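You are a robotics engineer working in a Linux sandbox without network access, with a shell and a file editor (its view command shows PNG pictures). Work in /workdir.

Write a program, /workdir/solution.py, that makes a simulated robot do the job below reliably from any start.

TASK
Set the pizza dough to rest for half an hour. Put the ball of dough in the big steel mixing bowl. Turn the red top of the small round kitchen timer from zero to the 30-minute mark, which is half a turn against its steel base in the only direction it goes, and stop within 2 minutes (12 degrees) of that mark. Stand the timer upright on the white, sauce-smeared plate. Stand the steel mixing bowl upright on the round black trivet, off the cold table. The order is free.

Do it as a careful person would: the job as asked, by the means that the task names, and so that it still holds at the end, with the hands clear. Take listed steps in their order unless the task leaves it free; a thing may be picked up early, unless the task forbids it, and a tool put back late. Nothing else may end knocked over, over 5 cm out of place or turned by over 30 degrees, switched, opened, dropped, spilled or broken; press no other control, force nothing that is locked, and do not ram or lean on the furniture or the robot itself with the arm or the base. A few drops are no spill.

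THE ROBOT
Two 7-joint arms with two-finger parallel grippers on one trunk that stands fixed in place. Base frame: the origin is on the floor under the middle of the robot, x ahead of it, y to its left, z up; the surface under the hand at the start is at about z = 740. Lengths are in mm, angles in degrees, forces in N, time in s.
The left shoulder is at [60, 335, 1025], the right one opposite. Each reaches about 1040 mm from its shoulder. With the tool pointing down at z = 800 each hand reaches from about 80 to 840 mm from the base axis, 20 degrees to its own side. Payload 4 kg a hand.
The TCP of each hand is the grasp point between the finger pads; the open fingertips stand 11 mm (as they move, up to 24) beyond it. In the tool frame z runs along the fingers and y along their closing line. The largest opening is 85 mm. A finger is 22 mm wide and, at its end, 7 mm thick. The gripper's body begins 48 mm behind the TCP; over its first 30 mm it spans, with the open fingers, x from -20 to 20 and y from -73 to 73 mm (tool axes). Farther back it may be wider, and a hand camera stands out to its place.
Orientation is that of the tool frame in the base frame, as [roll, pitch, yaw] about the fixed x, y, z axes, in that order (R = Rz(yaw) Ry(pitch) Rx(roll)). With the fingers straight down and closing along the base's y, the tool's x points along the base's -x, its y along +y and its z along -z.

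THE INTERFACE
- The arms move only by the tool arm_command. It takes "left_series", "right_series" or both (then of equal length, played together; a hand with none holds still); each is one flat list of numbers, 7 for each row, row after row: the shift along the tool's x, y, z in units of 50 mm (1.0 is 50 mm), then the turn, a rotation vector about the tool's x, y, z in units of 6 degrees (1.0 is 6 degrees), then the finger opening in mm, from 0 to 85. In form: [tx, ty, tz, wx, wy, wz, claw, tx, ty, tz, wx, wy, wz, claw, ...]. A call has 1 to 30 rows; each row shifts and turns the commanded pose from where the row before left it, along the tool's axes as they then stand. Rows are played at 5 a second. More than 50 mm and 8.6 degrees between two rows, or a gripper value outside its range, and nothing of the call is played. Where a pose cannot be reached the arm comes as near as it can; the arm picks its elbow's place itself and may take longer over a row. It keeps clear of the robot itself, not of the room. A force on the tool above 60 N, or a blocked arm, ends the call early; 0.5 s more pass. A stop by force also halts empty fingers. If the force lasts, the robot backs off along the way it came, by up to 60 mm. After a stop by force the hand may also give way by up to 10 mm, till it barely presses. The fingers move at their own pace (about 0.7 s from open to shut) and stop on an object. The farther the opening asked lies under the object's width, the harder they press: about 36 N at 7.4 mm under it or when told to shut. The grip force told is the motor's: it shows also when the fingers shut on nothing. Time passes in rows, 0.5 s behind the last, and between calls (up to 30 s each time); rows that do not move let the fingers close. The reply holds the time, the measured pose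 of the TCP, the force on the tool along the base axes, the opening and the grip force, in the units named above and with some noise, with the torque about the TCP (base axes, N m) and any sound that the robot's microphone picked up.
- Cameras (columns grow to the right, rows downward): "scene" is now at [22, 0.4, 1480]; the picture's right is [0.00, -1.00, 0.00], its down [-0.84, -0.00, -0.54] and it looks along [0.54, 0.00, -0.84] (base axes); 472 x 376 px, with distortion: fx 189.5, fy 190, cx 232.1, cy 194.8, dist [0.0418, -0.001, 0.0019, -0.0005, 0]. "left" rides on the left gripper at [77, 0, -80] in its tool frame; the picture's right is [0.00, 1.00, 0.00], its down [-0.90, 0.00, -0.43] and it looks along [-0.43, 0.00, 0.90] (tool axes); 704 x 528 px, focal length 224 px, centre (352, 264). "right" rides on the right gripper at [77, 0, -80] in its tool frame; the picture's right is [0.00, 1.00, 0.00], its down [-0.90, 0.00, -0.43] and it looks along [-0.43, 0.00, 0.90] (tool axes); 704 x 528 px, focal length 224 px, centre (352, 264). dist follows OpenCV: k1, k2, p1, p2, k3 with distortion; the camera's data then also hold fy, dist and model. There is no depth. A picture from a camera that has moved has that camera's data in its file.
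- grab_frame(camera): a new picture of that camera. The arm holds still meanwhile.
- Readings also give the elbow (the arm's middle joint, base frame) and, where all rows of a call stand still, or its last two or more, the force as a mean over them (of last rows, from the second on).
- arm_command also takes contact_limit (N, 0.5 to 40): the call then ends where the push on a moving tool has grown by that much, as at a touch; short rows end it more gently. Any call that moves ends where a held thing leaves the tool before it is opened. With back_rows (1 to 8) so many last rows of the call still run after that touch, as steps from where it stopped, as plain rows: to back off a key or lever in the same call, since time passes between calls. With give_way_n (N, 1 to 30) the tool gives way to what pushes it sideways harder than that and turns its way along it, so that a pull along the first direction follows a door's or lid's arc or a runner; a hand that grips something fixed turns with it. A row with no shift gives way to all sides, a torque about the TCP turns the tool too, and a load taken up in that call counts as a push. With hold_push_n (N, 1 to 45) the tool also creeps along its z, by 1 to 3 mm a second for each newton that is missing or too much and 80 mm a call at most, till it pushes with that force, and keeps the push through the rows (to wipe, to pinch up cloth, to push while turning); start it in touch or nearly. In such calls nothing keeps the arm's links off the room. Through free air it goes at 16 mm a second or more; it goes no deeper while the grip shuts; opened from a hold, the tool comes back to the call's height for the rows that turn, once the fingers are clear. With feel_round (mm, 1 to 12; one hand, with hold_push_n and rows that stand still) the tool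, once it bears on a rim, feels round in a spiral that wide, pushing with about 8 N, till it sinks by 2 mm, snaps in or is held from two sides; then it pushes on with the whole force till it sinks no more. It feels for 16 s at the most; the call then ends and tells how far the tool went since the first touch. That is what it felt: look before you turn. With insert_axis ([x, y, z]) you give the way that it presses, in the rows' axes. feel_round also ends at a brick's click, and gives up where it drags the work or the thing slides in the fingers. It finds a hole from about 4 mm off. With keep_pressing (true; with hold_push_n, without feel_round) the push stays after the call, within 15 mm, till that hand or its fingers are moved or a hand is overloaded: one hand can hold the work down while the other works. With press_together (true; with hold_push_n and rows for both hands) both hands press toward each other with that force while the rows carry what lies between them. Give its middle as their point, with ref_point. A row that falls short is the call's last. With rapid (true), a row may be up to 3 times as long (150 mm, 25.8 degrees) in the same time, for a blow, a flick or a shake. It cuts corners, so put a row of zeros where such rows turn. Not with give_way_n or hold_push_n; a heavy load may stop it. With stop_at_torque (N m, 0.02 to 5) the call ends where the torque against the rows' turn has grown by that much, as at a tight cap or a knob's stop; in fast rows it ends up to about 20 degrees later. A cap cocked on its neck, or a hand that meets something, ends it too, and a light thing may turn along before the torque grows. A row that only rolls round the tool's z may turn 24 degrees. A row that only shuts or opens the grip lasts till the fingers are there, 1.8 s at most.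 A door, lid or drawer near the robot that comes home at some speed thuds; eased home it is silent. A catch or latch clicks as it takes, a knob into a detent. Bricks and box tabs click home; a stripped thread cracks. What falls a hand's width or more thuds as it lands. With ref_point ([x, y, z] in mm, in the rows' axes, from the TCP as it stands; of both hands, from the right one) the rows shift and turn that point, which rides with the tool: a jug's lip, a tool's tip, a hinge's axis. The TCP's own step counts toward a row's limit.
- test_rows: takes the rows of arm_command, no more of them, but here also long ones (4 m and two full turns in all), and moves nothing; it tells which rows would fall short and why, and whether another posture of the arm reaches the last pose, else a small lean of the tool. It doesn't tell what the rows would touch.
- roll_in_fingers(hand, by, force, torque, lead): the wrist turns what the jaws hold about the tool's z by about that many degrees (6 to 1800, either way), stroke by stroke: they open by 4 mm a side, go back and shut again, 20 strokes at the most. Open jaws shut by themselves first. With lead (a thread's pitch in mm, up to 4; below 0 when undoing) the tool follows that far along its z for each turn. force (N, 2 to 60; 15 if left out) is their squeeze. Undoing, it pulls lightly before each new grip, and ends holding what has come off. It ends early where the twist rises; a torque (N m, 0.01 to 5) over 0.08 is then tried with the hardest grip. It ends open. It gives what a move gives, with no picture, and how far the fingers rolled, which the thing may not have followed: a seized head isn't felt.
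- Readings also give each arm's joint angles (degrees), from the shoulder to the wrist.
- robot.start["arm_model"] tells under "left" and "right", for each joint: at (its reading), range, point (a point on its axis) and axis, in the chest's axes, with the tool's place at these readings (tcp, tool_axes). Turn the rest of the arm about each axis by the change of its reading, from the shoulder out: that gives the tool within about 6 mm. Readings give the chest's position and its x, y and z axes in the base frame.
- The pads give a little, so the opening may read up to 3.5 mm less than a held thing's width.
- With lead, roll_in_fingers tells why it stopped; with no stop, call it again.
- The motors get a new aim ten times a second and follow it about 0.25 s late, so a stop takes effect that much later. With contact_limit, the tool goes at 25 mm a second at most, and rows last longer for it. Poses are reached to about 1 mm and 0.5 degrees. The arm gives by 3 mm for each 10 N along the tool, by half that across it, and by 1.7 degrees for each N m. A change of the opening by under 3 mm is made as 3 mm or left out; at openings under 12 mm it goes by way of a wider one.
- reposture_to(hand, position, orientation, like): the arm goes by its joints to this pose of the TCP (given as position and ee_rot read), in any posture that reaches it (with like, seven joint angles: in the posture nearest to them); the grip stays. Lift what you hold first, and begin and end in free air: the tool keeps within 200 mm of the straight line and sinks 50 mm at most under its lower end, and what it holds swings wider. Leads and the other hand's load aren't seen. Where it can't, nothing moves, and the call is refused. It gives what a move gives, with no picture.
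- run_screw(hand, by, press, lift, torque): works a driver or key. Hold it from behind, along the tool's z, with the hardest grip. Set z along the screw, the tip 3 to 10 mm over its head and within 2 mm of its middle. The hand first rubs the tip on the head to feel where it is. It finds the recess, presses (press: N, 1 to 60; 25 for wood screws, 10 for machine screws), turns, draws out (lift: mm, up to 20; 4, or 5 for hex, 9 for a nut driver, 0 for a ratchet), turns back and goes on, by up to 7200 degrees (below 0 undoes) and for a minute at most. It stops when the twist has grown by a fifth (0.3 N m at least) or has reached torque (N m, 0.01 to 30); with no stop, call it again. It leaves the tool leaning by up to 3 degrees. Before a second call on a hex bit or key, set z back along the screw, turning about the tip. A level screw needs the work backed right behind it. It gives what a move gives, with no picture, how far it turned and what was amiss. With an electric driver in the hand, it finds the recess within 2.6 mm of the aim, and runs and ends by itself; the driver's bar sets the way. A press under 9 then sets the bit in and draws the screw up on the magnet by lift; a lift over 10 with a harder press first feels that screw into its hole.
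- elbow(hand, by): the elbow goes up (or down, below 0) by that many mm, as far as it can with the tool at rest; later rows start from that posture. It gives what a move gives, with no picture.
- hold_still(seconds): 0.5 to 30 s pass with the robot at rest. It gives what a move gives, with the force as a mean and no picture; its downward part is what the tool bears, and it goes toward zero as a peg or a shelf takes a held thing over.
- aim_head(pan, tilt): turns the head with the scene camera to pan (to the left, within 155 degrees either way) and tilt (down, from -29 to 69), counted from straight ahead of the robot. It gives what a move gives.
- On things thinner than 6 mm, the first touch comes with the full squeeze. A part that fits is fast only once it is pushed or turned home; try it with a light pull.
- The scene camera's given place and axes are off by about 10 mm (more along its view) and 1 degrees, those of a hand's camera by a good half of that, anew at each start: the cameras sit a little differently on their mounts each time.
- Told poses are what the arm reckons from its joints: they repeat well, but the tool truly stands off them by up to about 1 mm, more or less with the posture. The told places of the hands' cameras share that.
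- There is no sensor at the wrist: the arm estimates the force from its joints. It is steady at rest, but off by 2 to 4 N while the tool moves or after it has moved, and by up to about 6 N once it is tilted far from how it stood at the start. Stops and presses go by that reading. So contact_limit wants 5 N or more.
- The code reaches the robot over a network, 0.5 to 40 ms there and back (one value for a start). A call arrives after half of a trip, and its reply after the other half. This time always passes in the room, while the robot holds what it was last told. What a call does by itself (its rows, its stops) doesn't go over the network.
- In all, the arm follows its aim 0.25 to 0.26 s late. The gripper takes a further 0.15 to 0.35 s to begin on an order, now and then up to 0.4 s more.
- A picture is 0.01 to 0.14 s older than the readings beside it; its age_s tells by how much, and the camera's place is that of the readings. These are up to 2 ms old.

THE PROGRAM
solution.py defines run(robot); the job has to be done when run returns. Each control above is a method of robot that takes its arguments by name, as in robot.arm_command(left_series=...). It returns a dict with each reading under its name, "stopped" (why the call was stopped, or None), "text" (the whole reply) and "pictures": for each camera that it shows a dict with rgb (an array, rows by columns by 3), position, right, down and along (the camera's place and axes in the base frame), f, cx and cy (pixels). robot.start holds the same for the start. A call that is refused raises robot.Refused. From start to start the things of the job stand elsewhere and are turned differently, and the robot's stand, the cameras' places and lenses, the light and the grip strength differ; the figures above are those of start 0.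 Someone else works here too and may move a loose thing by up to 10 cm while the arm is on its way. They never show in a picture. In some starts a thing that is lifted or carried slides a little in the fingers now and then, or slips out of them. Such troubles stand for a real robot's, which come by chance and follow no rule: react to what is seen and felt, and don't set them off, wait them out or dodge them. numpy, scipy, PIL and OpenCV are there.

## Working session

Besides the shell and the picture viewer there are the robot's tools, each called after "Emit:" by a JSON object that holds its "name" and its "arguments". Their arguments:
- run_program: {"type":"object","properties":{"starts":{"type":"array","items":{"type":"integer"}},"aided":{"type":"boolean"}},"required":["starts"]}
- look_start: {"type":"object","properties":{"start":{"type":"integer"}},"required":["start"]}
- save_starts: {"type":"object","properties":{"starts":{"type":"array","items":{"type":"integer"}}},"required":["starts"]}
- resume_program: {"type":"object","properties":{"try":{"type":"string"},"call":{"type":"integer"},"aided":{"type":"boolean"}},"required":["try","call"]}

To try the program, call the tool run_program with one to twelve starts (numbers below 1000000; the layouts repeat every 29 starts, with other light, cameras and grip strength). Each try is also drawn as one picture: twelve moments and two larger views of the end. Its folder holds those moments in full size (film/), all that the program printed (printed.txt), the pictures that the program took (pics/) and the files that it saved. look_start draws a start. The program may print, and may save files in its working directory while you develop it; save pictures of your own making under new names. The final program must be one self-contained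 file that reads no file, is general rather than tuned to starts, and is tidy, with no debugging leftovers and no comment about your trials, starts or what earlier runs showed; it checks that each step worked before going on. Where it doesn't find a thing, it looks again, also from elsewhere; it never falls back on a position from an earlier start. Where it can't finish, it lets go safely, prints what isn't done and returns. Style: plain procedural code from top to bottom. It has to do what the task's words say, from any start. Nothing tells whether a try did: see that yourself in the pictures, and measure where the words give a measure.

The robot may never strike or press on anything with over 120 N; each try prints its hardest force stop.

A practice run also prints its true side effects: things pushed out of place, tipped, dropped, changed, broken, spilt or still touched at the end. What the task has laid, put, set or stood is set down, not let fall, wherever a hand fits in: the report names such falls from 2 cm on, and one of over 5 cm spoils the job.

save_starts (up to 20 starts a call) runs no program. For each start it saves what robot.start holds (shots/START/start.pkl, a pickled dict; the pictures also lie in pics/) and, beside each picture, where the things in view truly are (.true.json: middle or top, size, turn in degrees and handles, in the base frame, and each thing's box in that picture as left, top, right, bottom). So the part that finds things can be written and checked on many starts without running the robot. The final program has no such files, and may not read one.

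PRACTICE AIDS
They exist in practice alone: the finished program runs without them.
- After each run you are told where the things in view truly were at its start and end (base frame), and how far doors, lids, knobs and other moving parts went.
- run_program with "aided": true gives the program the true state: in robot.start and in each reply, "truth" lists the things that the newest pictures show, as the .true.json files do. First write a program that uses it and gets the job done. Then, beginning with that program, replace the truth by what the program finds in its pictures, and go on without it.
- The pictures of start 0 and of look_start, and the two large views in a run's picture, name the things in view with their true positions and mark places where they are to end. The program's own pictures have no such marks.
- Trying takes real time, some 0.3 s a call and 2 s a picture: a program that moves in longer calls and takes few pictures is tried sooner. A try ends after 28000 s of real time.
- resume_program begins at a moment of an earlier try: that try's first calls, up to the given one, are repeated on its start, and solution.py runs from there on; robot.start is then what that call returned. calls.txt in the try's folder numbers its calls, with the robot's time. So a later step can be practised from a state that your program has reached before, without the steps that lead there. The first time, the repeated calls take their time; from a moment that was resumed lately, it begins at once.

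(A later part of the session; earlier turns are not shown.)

```bash
cd /workdir && ls && cat src/a_head.py src/b_see.py
```

```text
build.sh
cal.pkl
cal.py
cal2.pkl
cal2.py
cal3.pkl
cal3.py
data.py
e1.py
e2.py
e3.py
e4.py
e5.py
e6.py
e7.py
ev.py
kin.py
lib0.py
libk.py
mont.py
pics
prog.py
rep.py
runs
shots
solution.py
src
src_old
start0
tl.py
v1.py
v2.py
v3.py
v4.py
v5.py
x1.py
xhead.py
"""Rest the pizza dough: timer on the plate at 30 minutes, dough in the bowl, bowl on the trivet.

Lengths are in mm, angles in degrees and forces in N, in the robot's base frame.
The place of a thing is the middle of its foot.
The pose of a hand is (x, y, z, heading, tilt, cant): the fingers are tilted from straight down
toward the heading, and the whole hand is then canted about that level direction.
"""
from types import SimpleNamespace

import cv2
import numpy as np
from scipy import ndimage
from scipy.optimize import least_squares
from scipy.spatial.transform import Rotation

# The table and the things on it.
TABLE_Z = 740.0
WORK_MIDDLE, WORK_HALF = (670.0, -30.0), (330.0, 510.0)
BOWL_RADIUS, BOWL_WALL_RADIUS, BOWL_HEIGHT = 129.0, 121.0, 125.0
PLATE_RADIUS, PLATE_HEIGHT, PLATE_FLOOR = 99.0, 20.0, 6.0
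TRIVET_RADIUS, TRIVET_HEIGHT = 90.0, 18.0
DOUGH_RADIUS, DOUGH_HEIGHT = 60.0, 57.0
DOUGH_WEIGHT, BOWL_WEIGHT = 5.5, 4.0
TIMER_RADIUS, TIMER_HEIGHT = 31.0, 57.0
TIMER_CAP = [(29.1, 50.4), (27.6, 56.7)]  # outline: radius, height
TIMER_MARK, TIMER_RUN_DOWN = 180.0, 0.1  # degrees, and degrees a second
SUPPORTS = {"timer": ("plate", PLATE_FLOOR), "bowl": ("trivet", TRIVET_HEIGHT)}

# The robot.
HANDS = ("left", "right")
SIDE = {"left": 1.0, "right": -1.0}
SHOULDER = {"left": np.array([60.0, 335.0, 1025.0]), "right": np.array([60.0, -335.0, 1025.0])}
UP = np.array([0.0, 0.0, 1.0])
OPEN = 85.0
UPPER_ARM, FOREARM, WRIST_TO_TCP = 421.0, 314.0, 310.0
LINK_LOADS = (48.7, 29.3, 10.3)  # the arm's own weight, as it acts at the ends of those three links
SHOULDER_TORQUE = 33.2  # N m that a shoulder lifts with ease
WRIST_RANGE = (290.0, 724.0)  # distances from the shoulder that keep the elbow off its stops
CAMERA_AT = np.array([77.0, 0.0, -80.0])
CAMERA_AXES = np.array([[0.0, -0.9032, -0.4292], [1.0, 0.0, 0.0], [0.0, -0.4292, 0.9032]])
# Straight edges in the outline of one half of the open gripper, in the tool frame.
GRIPPER_EDGES = np.array([[[11.4, 43.4, 8.5], [11.6, 48.7, 8.1]],
                          [[-6.1, 42.6, 11.5], [5.9, 42.6, 11.6]],
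                          [[-10.4, 42.6, -24.0], [-10.1, 42.6, 8.0]],
                          [[10.7, 10.0, -47.8], [10.9, 15.0, -47.9]],
                          [[11.8, 74.3, -38.5], [13.1, 71.9, -51.5]]])
# Outermost points of the fingers, knuckles, camera and wrist, in the tool frame.
HAND_OUTLINE = np.array([(x, side * y, z) for side in (1, -1) for x, y, z in (
    [(-11, 52, 11), (11, 52, 11), (-20, 75, -35), (20, 75, -35), (-20, 75, -78), (20, 75, -78),
     (92, 0, -70), (92, 50, -70), (102, 0, -105), (102, 50, -105)]
    + [(48 * np.cos(a), 48 * np.sin(a), z) for a in np.linspace(0, np.pi, 7) for z in range(-80, -300, -20)])])

# The way of working. Poses are the left hand's; the right hand's are their mirror images.
PARKED = (450, 430, 1060, 0, 25)
LOOKOUTS = [(480, 260, 1080, 0, 30), (400, 200, 1080, -15, 5),
            (590, 180, 1070, -15, 25), (470, 400, 1060, -30, 20)]
TRAVEL_Z = TABLE_Z + 190.0
TOUCH = 8.0
TRIES = 4
TIMER_CARRY_HEIGHT, TIMER_WIND_HEIGHT = 45.0, 58.5  # the pads hold cap and base, or the cap alone
WIND_TO = TIMER_MARK + 6.0  # the timer runs down while the rest of the job is done
DOUGH_GRIP_HEIGHT, DOUGH_HANG = 25.0, 50.0  # of the TCP over the dough's foot: sunk in, and bearing it
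DOUGH_PRESS = 20.0  # the hand is sent this much deeper, since the arm gives
DOUGH_PINCH = (18.0, 13.0)  # openings for lifting and for carrying; dough flows out of a steady grip
RIM_GRIP_HEIGHT, RIM_CANT, RIM_OPENING = 112.0, 22.0, 60.0


class Setback(Exception):
    """A step did not go as planned."""


# ---------------------------------------------------------------- geometry

def direction(degrees):
    """Level unit vectors at these bearings."""
    angle = np.radians(degrees)
    return np.stack([np.cos(angle), np.sin(angle), np.zeros_like(angle)], axis=-1)


def bearing(vector):
    return np.degrees(np.arctan2(vector[1], vector[0]))


def wrap(degrees):
    return (degrees + 180) % 360 - 180


def apart(a, b):
    """Level distance between two points."""
    return float(np.hypot(a[0] - b[0], a[1] - b[1]))


def at_height(point, z):
    return np.array([point[0], point[1], z], dtype=float)


def rings(place, outline):
    """Points on a round thing whose outline is a list of (radius, height)."""
    around = direction(np.arange(0.0, 360.0, 7.5))
    return np.concatenate([place + radius * around + height * UP for radius, height in outline])


def tool_axes(pose):
    heading, tilt, cant = pose[3:]
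    return Rotation.from_euler("ZXY", [heading, cant, -tilt], degrees=True).as_matrix() * [1, -1, -1]


def make_pose(point, heading, tilt=0.0, cant=0.0):
    return np.array([*point, heading, tilt, cant], dtype=float)


def shifted(poses, shift):
    """The hands' poses, all moved by the same vector."""
    return {hand: pose + np.append(shift, np.zeros(3)) for hand, pose in poses.items()}


def drawn_back(poses, distance):
    """The hands' poses, each moved back along its own fingers."""
    return {hand: make_pose(pose[:3] - distance * tool_axes(pose)[:, 2], *pose[3:])
            for hand, pose in poses.items()}


def lifted_to(poses, z):
    """The hands' poses, raised to a height where they are below it."""
    return {hand: make_pose(at_height(pose, max(pose[2], z)), *pose[3:]) for hand, pose in poses.items()}


def mirrored(pose):
    return {hand: np.append(pose, 0.0) * [1, SIDE[hand], 1, SIDE[hand], 1, 1] for hand in HANDS}


# ---------------------------------------------------------------- cameras

def project(view, points):
    """Pixels (column, row) of points in the base frame."""
    local = (points - view.position) @ view.axes
    flat = local[..., :2] / np.maximum(local[..., 2:], 1.0)
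    spread = np.minimum((flat ** 2).sum(axis=-1, keepdims=True), 9.0)
    flat = flat * (1 + view.dist[0] * spread + view.dist[1] * spread ** 2)
    return np.clip(flat * view.focal + view.middle, -9000, 9000)


def sample(image, pixels):
    pixels = pixels.astype(np.float32)
    return cv2.remap(image, pixels[..., 0], pixels[..., 1], cv2.INTER_LINEAR)


def hide(view, points):
    """Mark the part of a view that a convex body covers as not to be used."""
    outline = cv2.convexHull(project(view, points).astype(np.int32))
    cv2.fillConvexPoly(view.usable, outline, 0.0)


def fit_camera_mount(pictures):
    """How a hand camera sits on its mount (shift, then turn), from the open gripper's outline."""
    grey = np.mean([picture["rgb"] for picture in pictures], axis=(0, 3))
    grey = cv2.GaussianBlur(grey, (0, 0), 0.8) + 15
    focal, middle = pictures[0]["f"], np.array([pictures[0]["cx"], pictures[0]["cy"]]) - 0.5
    edges = np.concatenate([GRIPPER_EDGES, GRIPPER_EDGES[:, ::-1] * [1, -1, 1]])
    points = np.linspace(edges[:, 0], edges[:, 1], 4, axis=1).reshape(-1, 3)
    points = (points - CAMERA_AT) @ CAMERA_AXES

    def pixels(shift, turn=(0.0, 0.0, 0.0)):
        local = (points - shift) @ Rotation.from_rotvec(turn, degrees=True).as_matrix()
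        return local[..., :2] / local[..., 2:] * focal + middle

    def level(where):
        return ndimage.map_coordinates(grey, [where[..., 1], where[..., 0]], order=1, cval=np.nan)

    along = pixels(0.0)[3::4] - pixels(0.0)[::4]
    outward = np.repeat(along[:, ::-1] * [1, -1] / np.linalg.norm(along, axis=1)[:, None], 4, axis=0)
    across = np.arange(-20.0, 20.1, 1.25)
    shifts = np.stack(np.meshgrid(across, across, 1.6 * across), axis=-1).reshape(-1, 1, 3)
    tried = pixels(shifts)
    contrast = np.nan_to_num(np.log(level(tried + 3 * outward) / level(tried - 3 * outward)))
    mount = np.append(shifts[np.clip(contrast, -0.4, 0.4).sum(axis=1).argmax()], np.zeros(3))
    for reach in (5.0, 3.0, 2.0):
        steps = np.arange(-reach, reach, 0.1)[:, None, None]
        tried = pixels(mount[:3], mount[3:]) + steps * outward
        rise = np.nan_to_num(level(tried + outward) - level(tried - outward))
        seen = tried[rise.argmax(axis=0), np.arange(len(points))]
        weighted = outward * np.clip(rise.max(axis=0) / 20, 0, 1)[:, None]
        mount = least_squares(lambda m: np.append(((pixels(m[:3], m[3:]) - seen) * weighted).sum(axis=1),
                                                  0.7 * m[3:]), mount, loss="soft_l1", f_scale=0.4).x
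    return mount


def make_view(picture, mount, table_colour):
    """A picture with its true camera pose, and its colours as shares of the sunlit table's."""
    axes = np.column_stack([picture["right"], picture["down"], picture["along"]])
    colour = (picture["rgb"].astype(np.float32) + 4) / np.float32(table_colour)
    return SimpleNamespace(position=picture["position"] + axes @ mount[:3],
                           axes=axes @ Rotation.from_rotvec(mount[3:], degrees=True).as_matrix(),
                           focal=np.array([picture["f"], picture.get("fy", picture["f"])]),
                           middle=np.array([picture["cx"], picture["cy"]]) - 0.5,
                           dist=picture.get("dist", (0.0, 0.0)),
                           colour=cv2.GaussianBlur(colour, (0, 0), 0.6),
                           white=259 / np.float32(table_colour),
                           usable=np.ones(colour.shape[:2], np.float32))


def hide_gripper(view, pose, gap):
    half = gap / 2
    tip = 13 + 13 * np.sqrt(max(0.0, 1 - gap / OPEN))
    parts = [[(x, y, z) for x in (-12, 12) for y, z in ((half - 1, tip), (half + 9, tip),
                                                        (half - 1, -28), (half + 15, -28))],
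             [(x, y, z) for x in (-20, 20) for y, z in ((half + 2, tip - 38), (half + 38, tip - 42),
                                                        (10, -62), (76, -80), (10, -80))],
             [(x, y, z) for y in (0, 38) for x, z in ((-13, -46), (13, -46), (38, -66), (38, -80))]]
    for part in parts:
        for side in (1, -1):
            hide(view, pose[:3] + (np.array(part) * [1, side, 1]) @ tool_axes(pose).T)


def without_bowl(view, place):
    """A copy of a view in which the bowl, with all that it mirrors, is not to be used."""
    view = SimpleNamespace(**{**vars(view), "usable": view.usable.copy()})
    hide(view, rings(place, [(55, 0), (88, 20), (110, 50), (122, 85), (133, 119), (133, 128)]))
    return view


def level_grid(middle, half, z):
    """Points 2 mm apart on a level plane."""
    x = middle[0] + np.arange(-half[0], half[0] + 1, 2.0)
    y = middle[1] + np.arange(-half[1], half[1] + 1, 2.0)
    return np.stack(np.meshgrid(x, y, [z], indexing="ij"), axis=-1)[:, :, 0]


def from_above(view, grid):
    """The view's colours at the grid's points, and where they can be used."""
    pixels = project(view, grid)
    usable = cv2.erode(sample(view.usable, pixels), np.ones((3, 3))) > 0.99
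    return np.maximum(sample(view.colour, pixels), 0.02), usable


def measure_table_colour(view):
    colour, usable = from_above(view, level_grid(WORK_MIDDLE, (250, 350), TABLE_Z))
    colour = colour[usable]
    low, high = np.percentile(colour[:, 1], [45, 75])
    return np.median(colour[(colour[:, 1] >= low) & (colour[:, 1] <= high)], axis=0)


# ---------------------------------------------------------------- finding things

def redness(colour):
    return (colour[..., 0] - colour[..., 1]) / (colour[..., 0] + colour[..., 1])


def search_grid(near, radius, z):
    """The plane to search: round a thing's last place, or the whole work area."""
    if near is None:
        return level_grid(WORK_MIDDLE, np.add(WORK_HALF, radius), z)
    return level_grid(near, (radius + 130, radius + 130), z)


def offsets(radius):
    """Offsets of the grid's points round a middle, as complex numbers."""
    steps = 2.0 * np.arange(-(radius // 2) - 4, radius // 2 + 5)
    return steps[:, None] + 1j * steps[None, :]


def spread_over(values, kernel):
    return cv2.filter2D(values.astype(np.float32), -1, kernel.astype(np.float32),
                        borderType=cv2.BORDER_CONSTANT)


def share_within(marked, seen, inner, outer):
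    """For each middle, the marked share of what is seen between two radii."""
    distance = np.abs(offsets(outer))
    band = (distance >= inner) & (distance <= outer)
    return spread_over(marked, band) / (spread_over(seen, band) + 1)


def circle_match(colour, usable, radii):
    """For each middle, how well the edges that are seen follow circles of these radii."""
    level = np.log(colour + 0.1)
    slope = cv2.Scharr(level, cv2.CV_32F, 0, 1) + 1j * cv2.Scharr(level, cv2.CV_32F, 1, 0)
    doubled = ((slope / 32) ** 2).mean(axis=2)
    edges = usable * doubled / (np.abs(doubled) + 0.02 ** 2)
    around = offsets(max(radii))
    line = sum(np.exp(-0.5 * ((np.abs(around) - radius) / 1.5) ** 2) for radius in radii)
    line = line / line.sum()
    pattern = line * np.exp(2j * np.angle(around))
    match = spread_over(edges.real, pattern.real) + spread_over(edges.imag, pattern.imag)
    return match / (spread_over(usable, line) + 0.15)


def best_place(grid, score, radius, foot):
    """The best score of a middle that lies a radius inside the grid, and its place."""
    inner = (slice(int(radius / 2), -int(radius / 2)),) * 2
    best = np.unravel_index(score[inner].argmax(), score[inner].shape)
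    return float(score[inner][best]), at_height(grid[inner][best], foot)


def find_bowl(view, near, foot):
    """The bowl, by the two edges of its flat rim."""
    grid = search_grid(near, BOWL_RADIUS, foot + BOWL_HEIGHT - 1)
    match = circle_match(*from_above(view, grid), (BOWL_WALL_RADIUS, BOWL_RADIUS))
    return best_place(grid, match, BOWL_RADIUS, foot)


def find_plate(view, near, foot):
    """The plate: a circle of its size with red smears inside."""
    grid = search_grid(near, PLATE_RADIUS, foot + PLATE_HEIGHT - 1)
    colour, usable = from_above(view, grid)
    smeared = share_within(usable & (redness(colour) > 0.04), usable, 0, 70) > 0.04
    return best_place(grid, circle_match(colour, usable, (PLATE_RADIUS,)) * smeared, PLATE_RADIUS, foot)


def find_trivet(view, near, foot):
    """The trivet: a circle of its size with a black hoop just inside."""
    grid = search_grid(near, TRIVET_RADIUS, foot + TRIVET_HEIGHT - 4)
    colour, usable = from_above(view, grid)
    black = usable * np.clip(2.6 - 3 * colour[..., 2], 0, 1)
    hoop = share_within(black, usable, TRIVET_RADIUS - 8, TRIVET_RADIUS - 1)
    return best_place(grid, circle_match(colour, usable, (TRIVET_RADIUS,)) * hoop, TRIVET_RADIUS, foot)


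def doughiness(view, colour):
    """1 for the colour of sunlit dough, a half for what may be dough in the shade."""
    colour = cv2.GaussianBlur(colour, (0, 0), 0.7)
    bright, cream = np.log(colour[..., 1]), np.log(colour[..., 0] / colour[..., 2])
    sunlit = ((cream + bright > 0.2) & (bright > -0.1)) | (colour[..., 1] > 0.985 * view.white[1])
    shaded = (cream - 0.4 * bright > 0.08) & (bright > -0.8)  # shade is blue
    return (redness(colour) < 0.06) * np.maximum(sunlit, 0.5 * shaded)


def find_dough(view, near, foot):
    """The dough: a roundish, cream-coloured patch of its size with nothing of that colour round it."""
    grid = search_grid(near, DOUGH_RADIUS, foot + DOUGH_HEIGHT / 2)
    colour, usable = from_above(view, grid)
    doughy, seen = usable * doughiness(view, colour) + 0.1, usable + 0.2
    inside = share_within(doughy, seen, 0, DOUGH_RADIUS)
    outside = share_within(doughy, seen, DOUGH_RADIUS, DOUGH_RADIUS + 30)
    outline = circle_match(colour, usable, (DOUGH_RADIUS - 2, DOUGH_RADIUS + 2))
    return best_place(grid, inside - outside + 0.5 * outline, DOUGH_RADIUS, foot)


def dough_share_in_bowl(view, place):
    """How much of the bowl's middle looks like dough."""
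    colour, usable = from_above(view, level_grid(place, (40, 40), place[2] + DOUGH_HEIGHT))
    return float((usable * doughiness(view, colour)).mean())


def fit_timer_cap(view, patch, grid, usable, foot):
    """Place the model of the red cap so that its outline matches a red patch."""
    ways = direction(np.arange(0.0, 360.0, 10.0)).T
    reach = grid[patch] @ ways
    in_sight = ndimage.binary_erosion(usable, iterations=2)[patch][reach.argmax(axis=0)]

    def misfit(middle):
        rays = rings(at_height(middle, foot), TIMER_CAP) - view.position
        shadow = view.position + rays * (grid[0, 0, 2] - view.position[2]) / rays[:, 2:]
        return ((shadow @ ways).max(axis=0) - reach.max(axis=0)) * in_sight

    fit = least_squares(misfit, grid[patch].mean(axis=0)[:2], loss="soft_l1", f_scale=0.7)
    return in_sight.mean() - np.abs(fit.fun).sum() / (5 * in_sight.sum() + 1), at_height(fit.x, foot)


def find_timer(view, near, foot):
    """The upright timer, by the outline of its red cap."""
    grid = search_grid(near, TIMER_RADIUS, foot + TIMER_HEIGHT - 3)
    colour, usable = from_above(view, grid)
    red = usable & (redness(colour) > 0.27) & (colour[..., 2] > 0.7 * colour[..., 1])
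    labels, count = ndimage.label(ndimage.binary_opening(red))
    areas = np.bincount(labels.ravel())
    fits = [fit_timer_cap(view, labels == n, grid, usable, foot) for n in range(1, count + 1) if areas[n] > 150]
    return max(fits, key=lambda fit: fit[0], default=(0.0, None))


# Each finder gives a score and a place. Beside it stand the least scores that count as a find,
# near the thing's last place and anywhere on the table.
FINDERS = {"bowl": (find_bowl, 0.36, 0.42), "plate": (find_plate, 0.3, 0.35), "trivet": (find_trivet, 0.3, 0.35),
           "dough": (find_dough, 0.45, 0.62), "timer": (find_timer, 0.35, 0.35)}


# ---------------------------------------------------------------- reading the timer

def unroll_timer(view, place):
    """For each degree round the timer: the ink of numerals, the red of the pointer, how well it is seen."""
    around = np.arange(360)
    wall = place + TIMER_RADIUS * direction(around) + np.arange(60.0, 15.0, -0.5)[:, None, None] * UP
    colour = np.maximum(sample(view.colour, project(view, wall)), 0.02)
    cap_edge = ndimage.median_filter((redness(colour[:30]) > 0.15).sum(axis=0), 9, mode="wrap")
    below_cap = colour[cap_edge + np.arange(56)[:, None], around]
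    grey = np.log(below_cap[5:15, :, 1:]).mean(axis=(0, 2))
    red = redness(below_cap[36:50]).mean(axis=0)
    ink = ndimage.grey_closing(grey, 23, mode="wrap") - grey
    pointer = red - ndimage.grey_opening(red, 11, mode="wrap")
    aside = np.abs(wrap(around - bearing(view.position - place)))
    return np.tanh(ink / 0.08), pointer, np.clip((50 - aside) / 25, 0, 1)


def read_dial(sightings):
    """How far the timer is wound, from views all round it, or None if that is not plain to see.

    The base bears a red pointer. The cap bears a numeral every ten minutes, except at thirty.
    """
    inks, pointers, weights = np.transpose([unroll_timer(*sighting) for sighting in sightings], (1, 0, 2))
    weights = weights / (weights.sum(axis=0) + 0.05)
    ink = ndimage.gaussian_filter1d((inks * weights).sum(axis=0), 5, mode="wrap")
    pointer = ndimage.uniform_filter1d((pointers * weights).sum(axis=0), 5, mode="wrap")
    readings = np.arange(-20, 220)
    zero = pointer.argmax() - readings
    match = sum(ink[(zero + mark) % 360] for mark in (0, 60, 120, 240, 300)) - 1.5 * ink[(zero + 180) % 360]
    reading = readings[match.argmax()]
    lead = match.max() - match[np.abs(readings - reading) > 30].max()
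    return float(reading) if pointer.max() > 0.05 and lead > 0.4 else None
```

```bash
cd /workdir && cat src/c_move.py
```

```text
# ---------------------------------------------------------------- moving

def arm_heading(hand, point):
    return bearing(np.subtract(point[:3], SHOULDER[hand]))


def measured_pose(bot, hand):
    """The hand's pose as read, its heading counted the way round that the last joint has turned."""
    position = bot.reading[hand + "_position"]
    axes = Rotation.from_euler("xyz", bot.reading[hand + "_ee_rot"], degrees=True).as_matrix()
    heading, cant, lean = Rotation.from_matrix(axes * [1, -1, -1]).as_euler("ZXY", degrees=True)
    rolled = arm_heading(hand, position) - SIDE[hand] * bot.reading[hand + "_joint angles"][6]
    return make_pose(position, rolled + wrap(heading - rolled), -lean, cant)


def rows_along(path, opening):
    rows = []
    for here, there in zip(path, path[1:]):
        into_tool = tool_axes(here).T
        shift = into_tool @ (there[:3] - here[:3])
        turn = Rotation.from_matrix(into_tool @ tool_axes(there)).as_rotvec(degrees=True)
        rows += [*shift / 50, *turn / 6, opening]
    return [round(float(number), 6) for number in rows]


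def try_move(bot, goals, step=40.0, turn=7.0, **options):
    """Move hands straight to poses, by at most step and turn a row. Tell whether all rows were played."""
    ways = [goal - bot.aim[hand] for hand, goal in goals.items()]
    count = int(max(max(np.linalg.norm(way[:3]) / step, np.linalg.norm(way[3:]) / turn) for way in ways)) + 1
    paths = {hand: np.linspace(bot.aim[hand], goal, count + 1) for hand, goal in goals.items()}
    for first in range(0, count, 30):
        series = {hand + "_series": rows_along(path[first:first + 31], bot.opening[hand])
                  for hand, path in paths.items()}
        bot.reading = bot.robot.arm_command(**series, **options)
        if bot.reading["stopped"] or "out of reach" in bot.reading["text"]:
            bot.aim.update({hand: measured_pose(bot, hand) for hand in goals})
            return False
    bot.aim.update(goals)
    return True


def move(bot, goals, **options):
    if not try_move(bot, goals, **options):
        raise Setback(bot.reading["stopped"] or "a hand can't reach its goal")


def aims(bot, hands):
    return {hand: bot.aim[hand] for hand in hands}


def set_jaws(bot, hands, opening):
    bot.opening.update(dict.fromkeys(hands, opening))
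    try_move(bot, aims(bot, hands))


def holds(bot, hand, least=5.0, most=OPEN):
    """Whether the jaws press on something whose width is in this range."""
    return least < bot.reading[hand + "_finger_gap"] < most and bot.reading[hand + "_grasp_force"] > 1.0


def rise(bot):
    """Lift empty hands straight up, clear of everything on the table."""
    for _ in range(3):
        low = [hand for hand in HANDS if bot.aim[hand][2] < TRAVEL_Z - 5]
        if low:
            try_move(bot, lifted_to(aims(bot, low), TRAVEL_Z), step=25.0)
            bot.aim.update({hand: measured_pose(bot, hand) for hand in low})


def travel(bot, goals, opening):
    """Take empty hands over the things on the table to above their goals; a hand with none is parked."""
    rise(bot)
    bot.opening.update(dict.fromkeys(goals, opening))
    if len(goals) == 1:
        move(bot, {hand: pose for hand, pose in mirrored(PARKED).items() if hand not in goals})
    move(bot, lifted_to(goals, TRAVEL_Z))


def lower(bot, goals, leeway):
    """Lower a load toward the poses in which it should rest, until it is felt to. Give how much higher that is."""
    for limit in (TOUCH - 2, TOUCH + 3):
        try_move(bot, shifted(goals, -leeway * UP), step=4.0, contact_limit=limit)
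        higher = np.mean([measured_pose(bot, hand)[2] - goal[2] for hand, goal in goals.items()])
        if higher < 4 or not all(holds(bot, hand) for hand in goals):
            break
    return higher


def release(bot, opening=OPEN):
    set_jaws(bot, list(bot.taken_at), opening)
    bot.taken_at = {}
    rise(bot)


def let_go(bot):
    """End with open, empty hands clear of the table. A load that is still held is set down first."""
    holding = [hand for hand in bot.taken_at if holds(bot, hand)]
    if holding:
        height = bot.aim[holding[0]][2]
        if len(holding) == len(bot.taken_at):
            height = max(height, bot.carried_at)
            try_move(bot, lifted_to(aims(bot, holding), height), step=15.0)
            try_move(bot, lifted_to(bot.taken_at, height), step=20.0)
        lower(bot, shifted(aims(bot, holding), (bot.taken_at[holding[0]][2] - height) * UP), 6.0)
        release(bot)
    bot.taken_at = {}
    rise(bot)
    set_jaws(bot, HANDS, OPEN)


# ---------------------------------------------------------------- planning

def spare_reach(poses):
    """How far the wrists are, at the least, from the ends of their range."""
    spans = [np.linalg.norm(wrist[:3] - SHOULDER[hand]) for hand, wrist in drawn_back(poses, WRIST_TO_TCP).items()]
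    return min(min(spans) - WRIST_RANGE[0], WRIST_RANGE[1] - max(spans))


def spare_torque(poses, weight):
    """What the most burdened shoulder has left, in N m, while the hands share a weight."""
    torques = []
    for hand, wrist in drawn_back(poses, WRIST_TO_TCP).items():
        out, up = apart(wrist, SHOULDER[hand]), wrist[2] - SHOULDER[hand][2]
        span = np.hypot(out, up)
        bend = np.arccos(min(1.0, (span ** 2 + UPPER_ARM ** 2 - FOREARM ** 2) / (2 * span * UPPER_ARM)))
        elbow_out = UPPER_ARM * np.cos(np.arctan2(up, out) + bend)
        tcp_out = (poses[hand][:3] - SHOULDER[hand]) @ direction(arm_heading(hand, wrist))
        torques.append(np.diff([0, elbow_out, out, tcp_out]) @ LINK_LOADS + tcp_out * weight / len(poses))
    return SHOULDER_TORQUE - max(torques) / 1000


def room_beside(bowl, pose):
    """How near a hand comes to the bowl on its way straight down to a pose."""
    points = pose[:3] + HAND_OUTLINE @ tool_axes(pose).T - bowl
    return np.maximum(np.hypot(points[:, 0], points[:, 1]) - BOWL_RADIUS, points[:, 2] - BOWL_HEIGHT).min()


def choose_pose(hand, point, tilts, bowl=None):
    """The easiest pose at a point that the hand reaches from above without touching the bowl, or None."""
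    choices = []
    for tilt in tilts:
        for aside in range(-120, 121, 10):
            pose = make_pose(point, arm_heading(hand, point) + aside, tilt)
            spare = min(spare_reach({hand: pose}), spare_reach(lifted_to({hand: pose}, TRAVEL_Z)) + 8)
            room = np.inf if bowl is None else room_beside(bowl, pose)
            if spare > 0 and room > 18:
                choices.append((tilt + 0.1 * abs(aside) + max(0, 15 - spare) + max(0, 45 - room), pose))
    return min(choices, key=lambda choice: choice[0], default=(0, None))[1]


def needed(plan, what):
    if plan is None:
        raise Setback(f"there is no safe way to {what}")
    return plan


def rim_pose(bowl, hand, azimuth, tilt):
    """Jaws astride the bowl's rim, canted to follow its wall."""
    point = bowl + BOWL_WALL_RADIUS * direction(azimuth) + RIM_GRIP_HEIGHT * UP
    return make_pose(point, azimuth - 90 * SIDE[hand], tilt, -RIM_CANT * SIDE[hand])


def bowl_grip(bowl, tilt):
    return {hand: rim_pose(bowl, hand, 90 * SIDE[hand], tilt) for hand in HANDS}


def way_in(poses, weight, bowl=None):
    """The shortest way over the table toward the robot after which a weight can be lifted, or None."""
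    for length in range(0, 201, 15):
        for azimuth in (160.0, 180.0):
            nearer = shifted(poses, length * direction(azimuth))
            if spare_torque(nearer, weight) > 0 and (bowl is None or room_beside(bowl, nearer["left"]) > 18):
                return length * direction(azimuth)
    return None


def plan_dough(dough, bowl):
    """The left hand's grip on the dough, its way in and its pose in the bowl; or None."""
    grip = choose_pose("left", dough + DOUGH_GRIP_HEIGHT * UP, range(24, 62, 2), bowl)
    rest = choose_pose("left", bowl + DOUGH_HANG * UP, range(20, 38, 2))
    if grip is None or rest is None or room_beside(bowl, grip) < 24 or spare_torque({"left": rest}, DOUGH_WEIGHT) < 0:
        return None
    way = way_in(lifted_to({"left": grip}, dough[2] + DOUGH_HANG), DOUGH_WEIGHT, bowl)
    return None if way is None else (grip, way, rest)


def plan_bowl(bowl, trivet):
    """The hands' tilt on the rim that serves best at both ends of the bowl's way."""
    def ease(tilt):
        grips = [bowl_grip(place, tilt) for place in (bowl, trivet + 2 * TRIVET_HEIGHT * UP)]
        return min(20.0, *map(spare_reach, grips), 40 * spare_torque(grips[1], BOWL_WEIGHT + DOUGH_WEIGHT))

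    return max((40.0, 45.0, 50.0, 55.0), key=ease)


def lift_needed(bot, start, end, radius, others):
    """How high the foot of a load must be carried to pass the other things on a straight way."""
    sizes = {"timer": (TIMER_RADIUS, TIMER_HEIGHT + PLATE_FLOOR), "dough": (DOUGH_RADIUS, DOUGH_HEIGHT),
             "bowl": (BOWL_RADIUS, BOWL_HEIGHT + TRIVET_HEIGHT)}
    heights = [PLATE_HEIGHT]
    for thing in others:
        if thing in bot.places and apart(bot.places[thing], start) > 1:
            passing = min(apart(point, bot.places[thing]) for point in np.linspace(start, end, 40))
            if passing < min(radius + sizes[thing][0] + 10, apart(bot.places[thing], start)):
                heights.append(sizes[thing][1])
    return max(heights) + 18.0
```

```bash
cd /workdir && cat src/d_job.py src/z_dev.py build.sh rep.py
```

```text
# ---------------------------------------------------------------- keeping track of things

def look(bot, hand):
    """A new view from a hand's camera. The first one also calibrates that camera."""
    picture = bot.robot.grab_frame(camera=hand)["pictures"][hand]
    if hand not in bot.mount:
        bot.mount[hand] = fit_camera_mount([bot.robot.start["pictures"][hand], picture])
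        bot.table_colour[hand] = measure_table_colour(make_view(picture, bot.mount[hand], np.ones(3)))
    view = make_view(picture, bot.mount[hand], bot.table_colour[hand])
    hide_gripper(view, measured_pose(bot, hand), bot.reading[hand + "_finger_gap"])
    return view


def where(bot, thing):
    if thing not in bot.places:
        raise Setback(f"the {thing} is nowhere to be seen")
    return bot.places[thing]


def within(bot, thing, other, distance):
    return thing in bot.places and other in bot.places and apart(bot.places[thing], bot.places[other]) < distance


def locate(bot, thing, views, near=None):
    """Note where the views show a thing, near a place or anywhere. Tell whether they show it."""
    finder, least_near, least_anywhere = FINDERS[thing]
    if thing != "bowl" and "bowl" in bot.places:
        views = [without_bowl(view, bot.places["bowl"]) for view in views]
    searches = [(near, TABLE_Z if near is None else near[2])]
    support, height = SUPPORTS.get(thing, (None, 0.0))
    if near is None and support in bot.places:
        searches.append((bot.places[support], TABLE_Z + height))
    score, place = max((finder(view, *search) for view in views for search in searches), key=lambda find: find[0])
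    if score < (least_anywhere if near is None else least_near):
        return False
    bot.places[thing] = place
    place[2] = TABLE_Z + height * within(bot, thing, support, 70)
    return True


def account_for(bot, thing, views):
    """Locate a thing anywhere, the dough also inside the bowl and the trivet also hidden under it."""
    if thing == "dough" and "bowl" in bot.places:
        bowl = bot.places["bowl"]
        if dough_share_in_bowl(min(views, key=lambda view: apart(view.position, bowl)), bowl) > 0.5:
            bot.places["dough"] = bowl
            return True
    return locate(bot, thing, views) or (thing == "trivet" and within(bot, "trivet", "bowl", 70))


def survey(bot):
    """Look the table over, and from further lookouts as long as something is missing."""
    rise(bot)
    bot.opening = dict.fromkeys(HANDS, OPEN)
    missing = list(FINDERS)
    for lookout in LOOKOUTS:
        try_move(bot, mirrored(lookout))
        views = [look(bot, hand) for hand in HANDS]
        missing = [thing for thing in missing if not account_for(bot, thing, views)]
        if not missing:
            break
    for thing in missing:
        bot.places.pop(thing, None)


def look_again(bot, thing, *cameras):
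    """Find a thing anew, with one group of hands' cameras after the other. Give how far off it was."""
    before = where(bot, thing)
    if not any(locate(bot, thing, [look(bot, hand) for hand in hands], before) for hands in cameras):
        raise Setback(f"the {thing} is no longer where it was")
    return apart(before, bot.places[thing])


def close_in(bot, thing, stages, opening=OPEN, slack=10.0):
    """Bring open hands up to a thing in stages, aiming each stage by a new look."""
    planned = where(bot, thing)
    travel(bot, stages[0], opening)
    for number, stage in enumerate(stages):
        before = bot.places[thing]
        views = [look(bot, hand) for hand in stage]
        if not locate(bot, thing, views, before) or apart(before, bot.places[thing]) > (slack if number else 25):
            raise Setback(f"the {thing} is no longer where it was")
        if number == 0 and thing != "bowl" and locate(bot, "bowl", views, where(bot, "bowl")):
            if min(room_beside(bot.places["bowl"], pose) for pose in stages[-1].values()) < 3:
                raise Setback("the bowl has come into the way")
        move(bot, shifted(stage, bot.places[thing] - planned), step=5.0, contact_limit=TOUCH)


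def take_hold(bot, hands, opening, widths):
    """Shut the jaws on a thing whose width is in the given range."""
    set_jaws(bot, hands, opening)
    if not all(holds(bot, hand, *widths) for hand in hands):
        set_jaws(bot, hands, OPEN)
        raise Setback("the jaws did not get a proper hold")
    bot.taken_at = aims(bot, hands)
    bot.carried_at = bot.aim[hands[0]][2]


def draw(bot, way):
    """Draw what is held over the table."""
    if way.any():
        move(bot, shifted(bot.taken_at, way), step=12.0)
        bot.taken_at = aims(bot, bot.taken_at)


def lift(bot, height):
    bot.carried_at = max(pose[2] for pose in bot.taken_at.values()) + height
    move(bot, lifted_to(bot.taken_at, bot.carried_at), step=max(10.0, height / 8))


def carry_over(bot, target, hand, pose):
    """Carry a load to a pose over its target, and follow the target until it is seen to stay put."""
    planned = where(bot, target)
    for _ in range(TRIES):
        move(bot, shifted({hand: pose}, bot.places[target] - planned), step=25.0)
        if not holds(bot, hand):
            raise Setback("the load has slipped out of the jaws")
        if look_again(bot, target, [hand], [other for other in HANDS if other != hand]) < 6:
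            return
    raise Setback(f"the {target} keeps moving")


# ---------------------------------------------------------------- the timer

def timer_stages(hand, grip):
    return [lifted_to({hand: grip}, TABLE_Z + 110), {hand: grip}, {hand: grip}]


def timer_is_on_plate(bot):
    return within(bot, "timer", "plate", 30)


def put_timer_on_plate(bot):
    timer, plate, bowl = where(bot, "timer"), where(bot, "plate"), where(bot, "bowl")
    for hand in ("right", "left"):
        grip = choose_pose(hand, timer + TIMER_CARRY_HEIGHT * UP, range(0, 42, 2), bowl)
        over_plate = plate + (PLATE_FLOOR + TIMER_CARRY_HEIGHT) * UP
        rest = None if grip is None else choose_pose(hand, over_plate, [grip[4]], bowl)
        if rest is not None:
            break
    needed(rest, "carry the timer to the plate")
    close_in(bot, "timer", timer_stages(hand, grip))
    take_hold(bot, [hand], 0.0, (55, 68))
    lift(bot, lift_needed(bot, timer, plate, 50, ("dough", "bowl")))
    carry_over(bot, "plate", hand, make_pose(at_height(rest, bot.carried_at), *rest[3:]))
    lower(bot, shifted(aims(bot, [hand]), (rest[2] - bot.carried_at) * UP), 8.0)
    if not holds(bot, hand):
        raise Setback("the timer has slipped out of the jaws")
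    release(bot)


def timer_reading(bot):
    """How far the timer is wound by now, going by its last reading."""
    reading, clock = bot.timer_read
    return reading - TIMER_RUN_DOWN * (bot.reading["clock"] - clock)


def timer_is_set(bot):
    return abs(timer_reading(bot) - TIMER_MARK) < 9


def read_timer(bot, hand):
    """Roll the open jaws round the timer to read it from all sides. This also finds its exact middle."""
    over = bot.aim[hand][:3]
    sightings = []
    for rolls in (range(-150, 151, 60), range(120, -121, -60)):
        for roll in rolls:
            move(bot, {hand: make_pose(over, arm_heading(hand, over) + roll)}, turn=18.0)
            view = look(bot, hand)
            if locate(bot, "timer", [view], bot.places["timer"]):
                sightings.append((view, bot.places["timer"]))
            if apart(bot.places["timer"], over) > 12:
                raise Setback("the timer has been moved")
        reading = read_dial(sightings) if len(sightings) >= 6 else None
        if reading is not None:
            bot.places["timer"] = np.median([place for _, place in sightings], axis=0)
            bot.timer_read = reading, bot.reading["clock"]
            return reading
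    raise Setback("the timer can't be read")


def turn_cap(bot, hand, angle):
    """Turn the cap clockwise, pressing it down so that friction keeps the base from turning along."""
    over = bot.places["timer"] + TIMER_WIND_HEIGHT * UP
    heading = arm_heading(hand, over) + angle / 2
    move(bot, {hand: make_pose(bot.aim[hand][:3], heading)}, turn=18.0)
    move(bot, {hand: make_pose(over, heading)})
    try:
        set_jaws(bot, [hand], 0.0)
        if not holds(bot, hand, 55, 68):
            raise Setback("the jaws did not get hold of the timer's cap")
        push = min(0.75 * bot.reading[hand + "_grasp_force"], 35.0)
        standing = rows_along([bot.aim[hand]] * 6, 0.0)
        bot.reading = bot.robot.arm_command(**{hand + "_series": standing}, hold_push_n=push)
        move(bot, {hand: make_pose(over, heading - angle)}, turn=10.0, hold_push_n=push)
    finally:
        set_jaws(bot, [hand], OPEN)
        rise(bot)


def set_timer(bot):
    timer, bowl = where(bot, "timer"), where(bot, "bowl")
    hand = min(HANDS, key=lambda hand: apart(SHOULDER[hand], timer))
    if min(room_beside(bowl, make_pose(timer + TIMER_WIND_HEIGHT * UP, roll)) for roll in range(0, 360, 15)) < 8:
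        raise Setback("the bowl leaves no room to turn the timer")
    for _ in range(6):
        timer = bot.places["timer"]
        close_in(bot, "timer", timer_stages(hand, make_pose(timer + TIMER_WIND_HEIGHT * UP, arm_heading(hand, timer))))
        lacking = WIND_TO - max(read_timer(bot, hand), 0.0)
        if lacking < 5:
            return
        turn_cap(bot, hand, lacking)
    raise Setback("the cap does not follow the hand")


# ---------------------------------------------------------------- the dough and the bowl

def bowl_stands_well(bot, bowl):
    """Whether a bowl at this place is within reach of both hands and lets the dough be put in."""
    return (spare_reach(bowl_grip(bowl, 50)) > 5
            and (dough_is_in_bowl(bot) or "dough" not in bot.places
                 or plan_dough(bot.places["dough"], bowl) is not None))


def slide_bowl(bot):
    """Draw the bowl by its rim over the table to a place where it stands well."""
    bowl, plate = where(bot, "bowl"), where(bot, "plate")
    ways = (length * direction(azimuth) for length in (60, 100, 150) for azimuth in (180.0, 150.0, 120.0, 210.0))
    way = needed(next((way for way in ways if apart(bowl + way, plate) > BOWL_RADIUS + PLATE_RADIUS + 20
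                       and bowl_stands_well(bot, bowl + 0.7 * way)), None), "move the bowl")
    grip = {"left": rim_pose(bowl, "left", bearing(way) % 360, 0.0)}
    close_in(bot, "bowl", [drawn_back(grip, 55), grip], RIM_OPENING)
    take_hold(bot, ["left"], 0.0, (6, 34))
    draw(bot, way)
    release(bot, RIM_OPENING)
    survey(bot)


def dough_is_in_bowl(bot):
    return within(bot, "dough", "bowl", 1)


def put_dough_in_bowl(bot):
    """The dough is wider than the jaws, so they are sunk into it and pinch it."""
    where(bot, "dough")
    if not bowl_stands_well(bot, where(bot, "bowl")):
        slide_bowl(bot)
    bowl = where(bot, "bowl")
    grip, way, rest = needed(plan_dough(where(bot, "dough"), bowl), "take the dough")
    stages = [lifted_to({"left": grip}, TABLE_Z + DOUGH_HEIGHT + over) for over in (80, 35)]
    close_in(bot, "dough", stages, slack=20.0)
    move(bot, shifted(aims(bot, ["left"]), (grip[2] - DOUGH_PRESS - bot.aim["left"][2]) * UP), step=8.0)
    take_hold(bot, ["left"], DOUGH_PINCH[0], (5, OPEN))
    for _ in range(TRIES):
        if bot.reading["left_finger_gap"] > DOUGH_PINCH[0] + 12:
            set_jaws(bot, ["left"], DOUGH_PINCH[0])
    draw(bot, (TABLE_Z + DOUGH_HANG - bot.aim["left"][2]) * UP)
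    draw(bot, way)
    lift(bot, BOWL_HEIGHT + 28)
    bot.opening["left"] = DOUGH_PINCH[1]
    carry_over(bot, "bowl", "left", make_pose(at_height(bot.places["bowl"], bot.carried_at), *rest[3:]))
    rest = shifted(aims(bot, ["left"]), (rest[2] - bot.aim["left"][2]) * UP)
    move(bot, shifted(rest, 35 * UP), step=25.0)
    try_move(bot, rest, step=5.0, contact_limit=TOUCH)
    release(bot)


def bowl_is_on_trivet(bot):
    return within(bot, "bowl", "trivet", 28)


def put_bowl_on_trivet(bot):
    """The hands take the rim from both sides, so that the bowl stays level."""
    if spare_reach(bowl_grip(where(bot, "bowl"), 55)) < 0:
        slide_bowl(bot)
    bowl, trivet = where(bot, "bowl"), where(bot, "trivet")
    height = lift_needed(bot, bowl, trivet, 100, ("timer", "dough")) + 4
    tilt = plan_bowl(bowl, trivet)
    grip = bowl_grip(bowl, tilt)
    way = needed(way_in(grip, BOWL_WEIGHT + DOUGH_WEIGHT), "lift the bowl")
    close_in(bot, "bowl", [drawn_back(grip, 60), grip], RIM_OPENING)
    take_hold(bot, HANDS, 0.0, (6, 34))
    if apart(bowl, trivet) > BOWL_RADIUS + TRIVET_RADIUS:
        draw(bot, way)
    lift(bot, TABLE_Z + height - bowl[2])
    # The bowl hides the trivet once it is over it, so the last looks are taken from just short of there.
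    for short in (190, 150, 150, 150):
        way = bot.places["bowl"] - bot.places["trivet"]
        if apart(way, (0, 0)) < short - 1:
            break
        bot.places["bowl"] = bot.places["trivet"] + short * direction(bearing(way)) + height * UP
        move(bot, bowl_grip(bot.places["bowl"], tilt), step=18.0)
        if look_again(bot, "trivet", ["right"], ["left"]) < 6 and short < 190:
            break
    bot.places["bowl"] = bot.places["trivet"] + TRIVET_HEIGHT * UP
    move(bot, bowl_grip(bot.places["trivet"] + height * UP, tilt), step=18.0)
    higher = lower(bot, bowl_grip(bot.places["bowl"], tilt), 14.0)
    if not all(holds(bot, hand) for hand in HANDS):
        raise Setback("the bowl has slipped out of the jaws")
    if higher < -11:
        raise Setback("the trivet is not under the bowl")
    release(bot, RIM_OPENING)


# ---------------------------------------------------------------- the job

def see_to(bot, step, is_done):
    """Do a step and look the table over, until the step is seen to be done or its tries are used up."""
    for _ in range(TRIES):
        if is_done(bot):
            return
        try:
            step(bot)
        except (Setback, bot.robot.Refused) as setback:
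            print(f"Setback in {step.__name__}: {setback}")
            let_go(bot)
        survey(bot)


def start_up(robot):
    """Set up the record of the robot and the table, and bring the arms into an elbow-up posture."""
    bot = SimpleNamespace(robot=robot, reading=robot.start, opening=dict.fromkeys(HANDS, OPEN), aim={},
                          mount={}, table_colour={}, places={}, taken_at={}, carried_at=TRAVEL_Z,
                          timer_read=(0.0, 0.0))
    for hand, pose in mirrored(PARKED).items():
        angles = Rotation.from_matrix(tool_axes(pose)).as_euler("xyz", degrees=True)
        try:
            bot.reading = robot.reposture_to(hand=hand, position=pose[:3].tolist(), orientation=angles.tolist(),
                                             like=[-20, 0, 0, 110, 0, 45, 0])
        except robot.Refused as refusal:
            print(f"The {hand} arm keeps its posture: {refusal}")
    bot.aim = {hand: measured_pose(bot, hand) for hand in HANDS}
    return bot


def run(robot):
    bot = start_up(robot)
    survey(bot)
    for last_round in (False, True):  # the second round mends what is still undone or has been upset since
        see_to(bot, put_timer_on_plate, timer_is_on_plate)
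        see_to(bot, put_dough_in_bowl, dough_is_in_bowl)
        see_to(bot, set_timer, timer_is_set)
        if dough_is_in_bowl(bot) or last_round:
            see_to(bot, put_bowl_on_trivet, bowl_is_on_trivet)
    for is_done, words in ((dough_is_in_bowl, "the dough in the bowl"), (timer_is_set, "the timer at 30 minutes"),
                           (timer_is_on_plate, "the timer on the plate"), (bowl_is_on_trivet, "the bowl on the trivet")):
        print("Done:" if is_done(bot) else "NOT done:", words)


# ======== development wrapper
import pickle as _pk, time as _tm, sys as _sys
np.set_printoptions(precision=1, suppress=True, linewidth=220)
_N={'bowl':'steel mixing bowl','plate':'side plate','trivet':'trivet','dough':'dough ball','timer':'kitchen timer'}
_S=dict(truth={},n=0,log=[],clock=0,J=True)
def _note(r):
    t=r.get('truth')
    if t:
        if isinstance(t,dict): t=t['things']
        _S['truth'].update({x['name']:x for x in t})
def _who():
    f=_sys._getframe(2); out=[]
    while f and f.f_code.co_name not in ('see_to','run'):
        if f.f_code.co_name not in ('try_move','move') and f.f_code.co_name[0] not in '<_': out.append(f.f_code.co_name)
        f=f.f_back
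    return '<'.join(out)
class _Proxy:
    def __init__(s,robot): s._r=robot; s.start=robot.start; s.Refused=robot.Refused; _note(robot.start)
    def __getattr__(s,name):
        def _call(**kw):
            r=getattr(s._r,name)(**kw); _S['n']+=1; _note(r)
            if name!='grab_frame':
                _S['clock']=r['clock']
                hs=[h for h in HANDS if h+'_series' in kw or kw.get('hand')==h]
                extra=[l for l in r['text'].split('\n') if l and not l.startswith(('left_','right_','chest','head','clock','left joints','right joints'))]
                w=_who(); k='dough' if 'put_dough' in w and 'slide' not in w else 'bowl' if 'bowl' in w else 'timer' if 'timer' in w else None
                t=_S['truth'].get(_N.get(k))
                if t: extra.insert(0,f"T{t['centre']}/{t.get('tilt','')}")
                print(f"#{_S['n']} t{r['clock']} {_who()}",*[f"{h[0].upper()} {np.array(r[h+'_position'])} F{np.array(r[h+'_ft_force'])} gap {r[h+'_finger_gap']}/{r[h+'_grasp_force']}"+(f" J{np.array(r[h+'_joint angles'])}" if _S.get('J') else '')+"" for h in hs],*extra)
            return r
        return _call
_look=look
def look(bot,hand):
    v=_look(bot,hand); v.n=_S['n']; v.hand=hand
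    _S['log'].append(dict(n=v.n,hand=hand,who=_who(),clock=_S['clock'],mount=bot.mount[hand],tc=bot.table_colour[hand],pose=measured_pose(bot,hand),gap=bot.reading[hand+'_finger_gap'],truth=dict(_S['truth']),places=dict(bot.places)))
    return v
def _wrapf(k,f):
    def _g(view,near,foot):
        s,p=f(view,near,foot); t=_S['truth'].get(_N[k])
        print(f"     {k} #{view.n}{view.hand[0]} {s:.2f} {p}", '' if t is None or p is None else f"err {(p-t['centre'])[:2]}", 'LOW' if s<FINDERS[k][1] else '')
        return s,p
    return _g
FINDERS={k:(_wrapf(k,f),*l) for k,(f,*l) in FINDERS.items()}
def _tell(name):
    f=globals()[name]
    def _g(*a,**k):
        r=f(*a,**k); print('    ',name,'->',r,_S['truth'].get('dial',{}).get('now','') if name=='read_dial' else ''); return r
    globals()[name]=_g
for _n in ('read_dial','dough_share_in_bowl','lower','lift_needed'): _tell(_n)
_run=run
def run(robot):
    try: _run(_Proxy(robot))
    finally:
        _pk.dump(_S['log'],open('log.pkl','wb')); print('END clock',_S['clock'],'calls',_S['n'],'cpu',round(_tm.process_time(),1)); print(' '*2600)
#!/bin/sh
cd /workdir
cat src/a_head.py src/b_see.py src/c_move.py src/d_job.py > prog.py
if [ "$1" = final ]; then cp prog.py solution.py; else cat prog.py src/z_dev.py > solution.py; fi
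python -c "import solution"
def rep(f,a,b,n=1):
    f='/workdir/src/'+f; s=open(f).read()
    assert s.count(a)==n,(s.count(a),a)
    open(f,'w').write(s.replace(a,b))
def between(f,a,b,new):
    f='/workdir/src/'+f; s=open(f).read()
    i=s.index(a); j=s.index(b,i)
    open(f,'w').write(s[:i]+new+s[j:])
```

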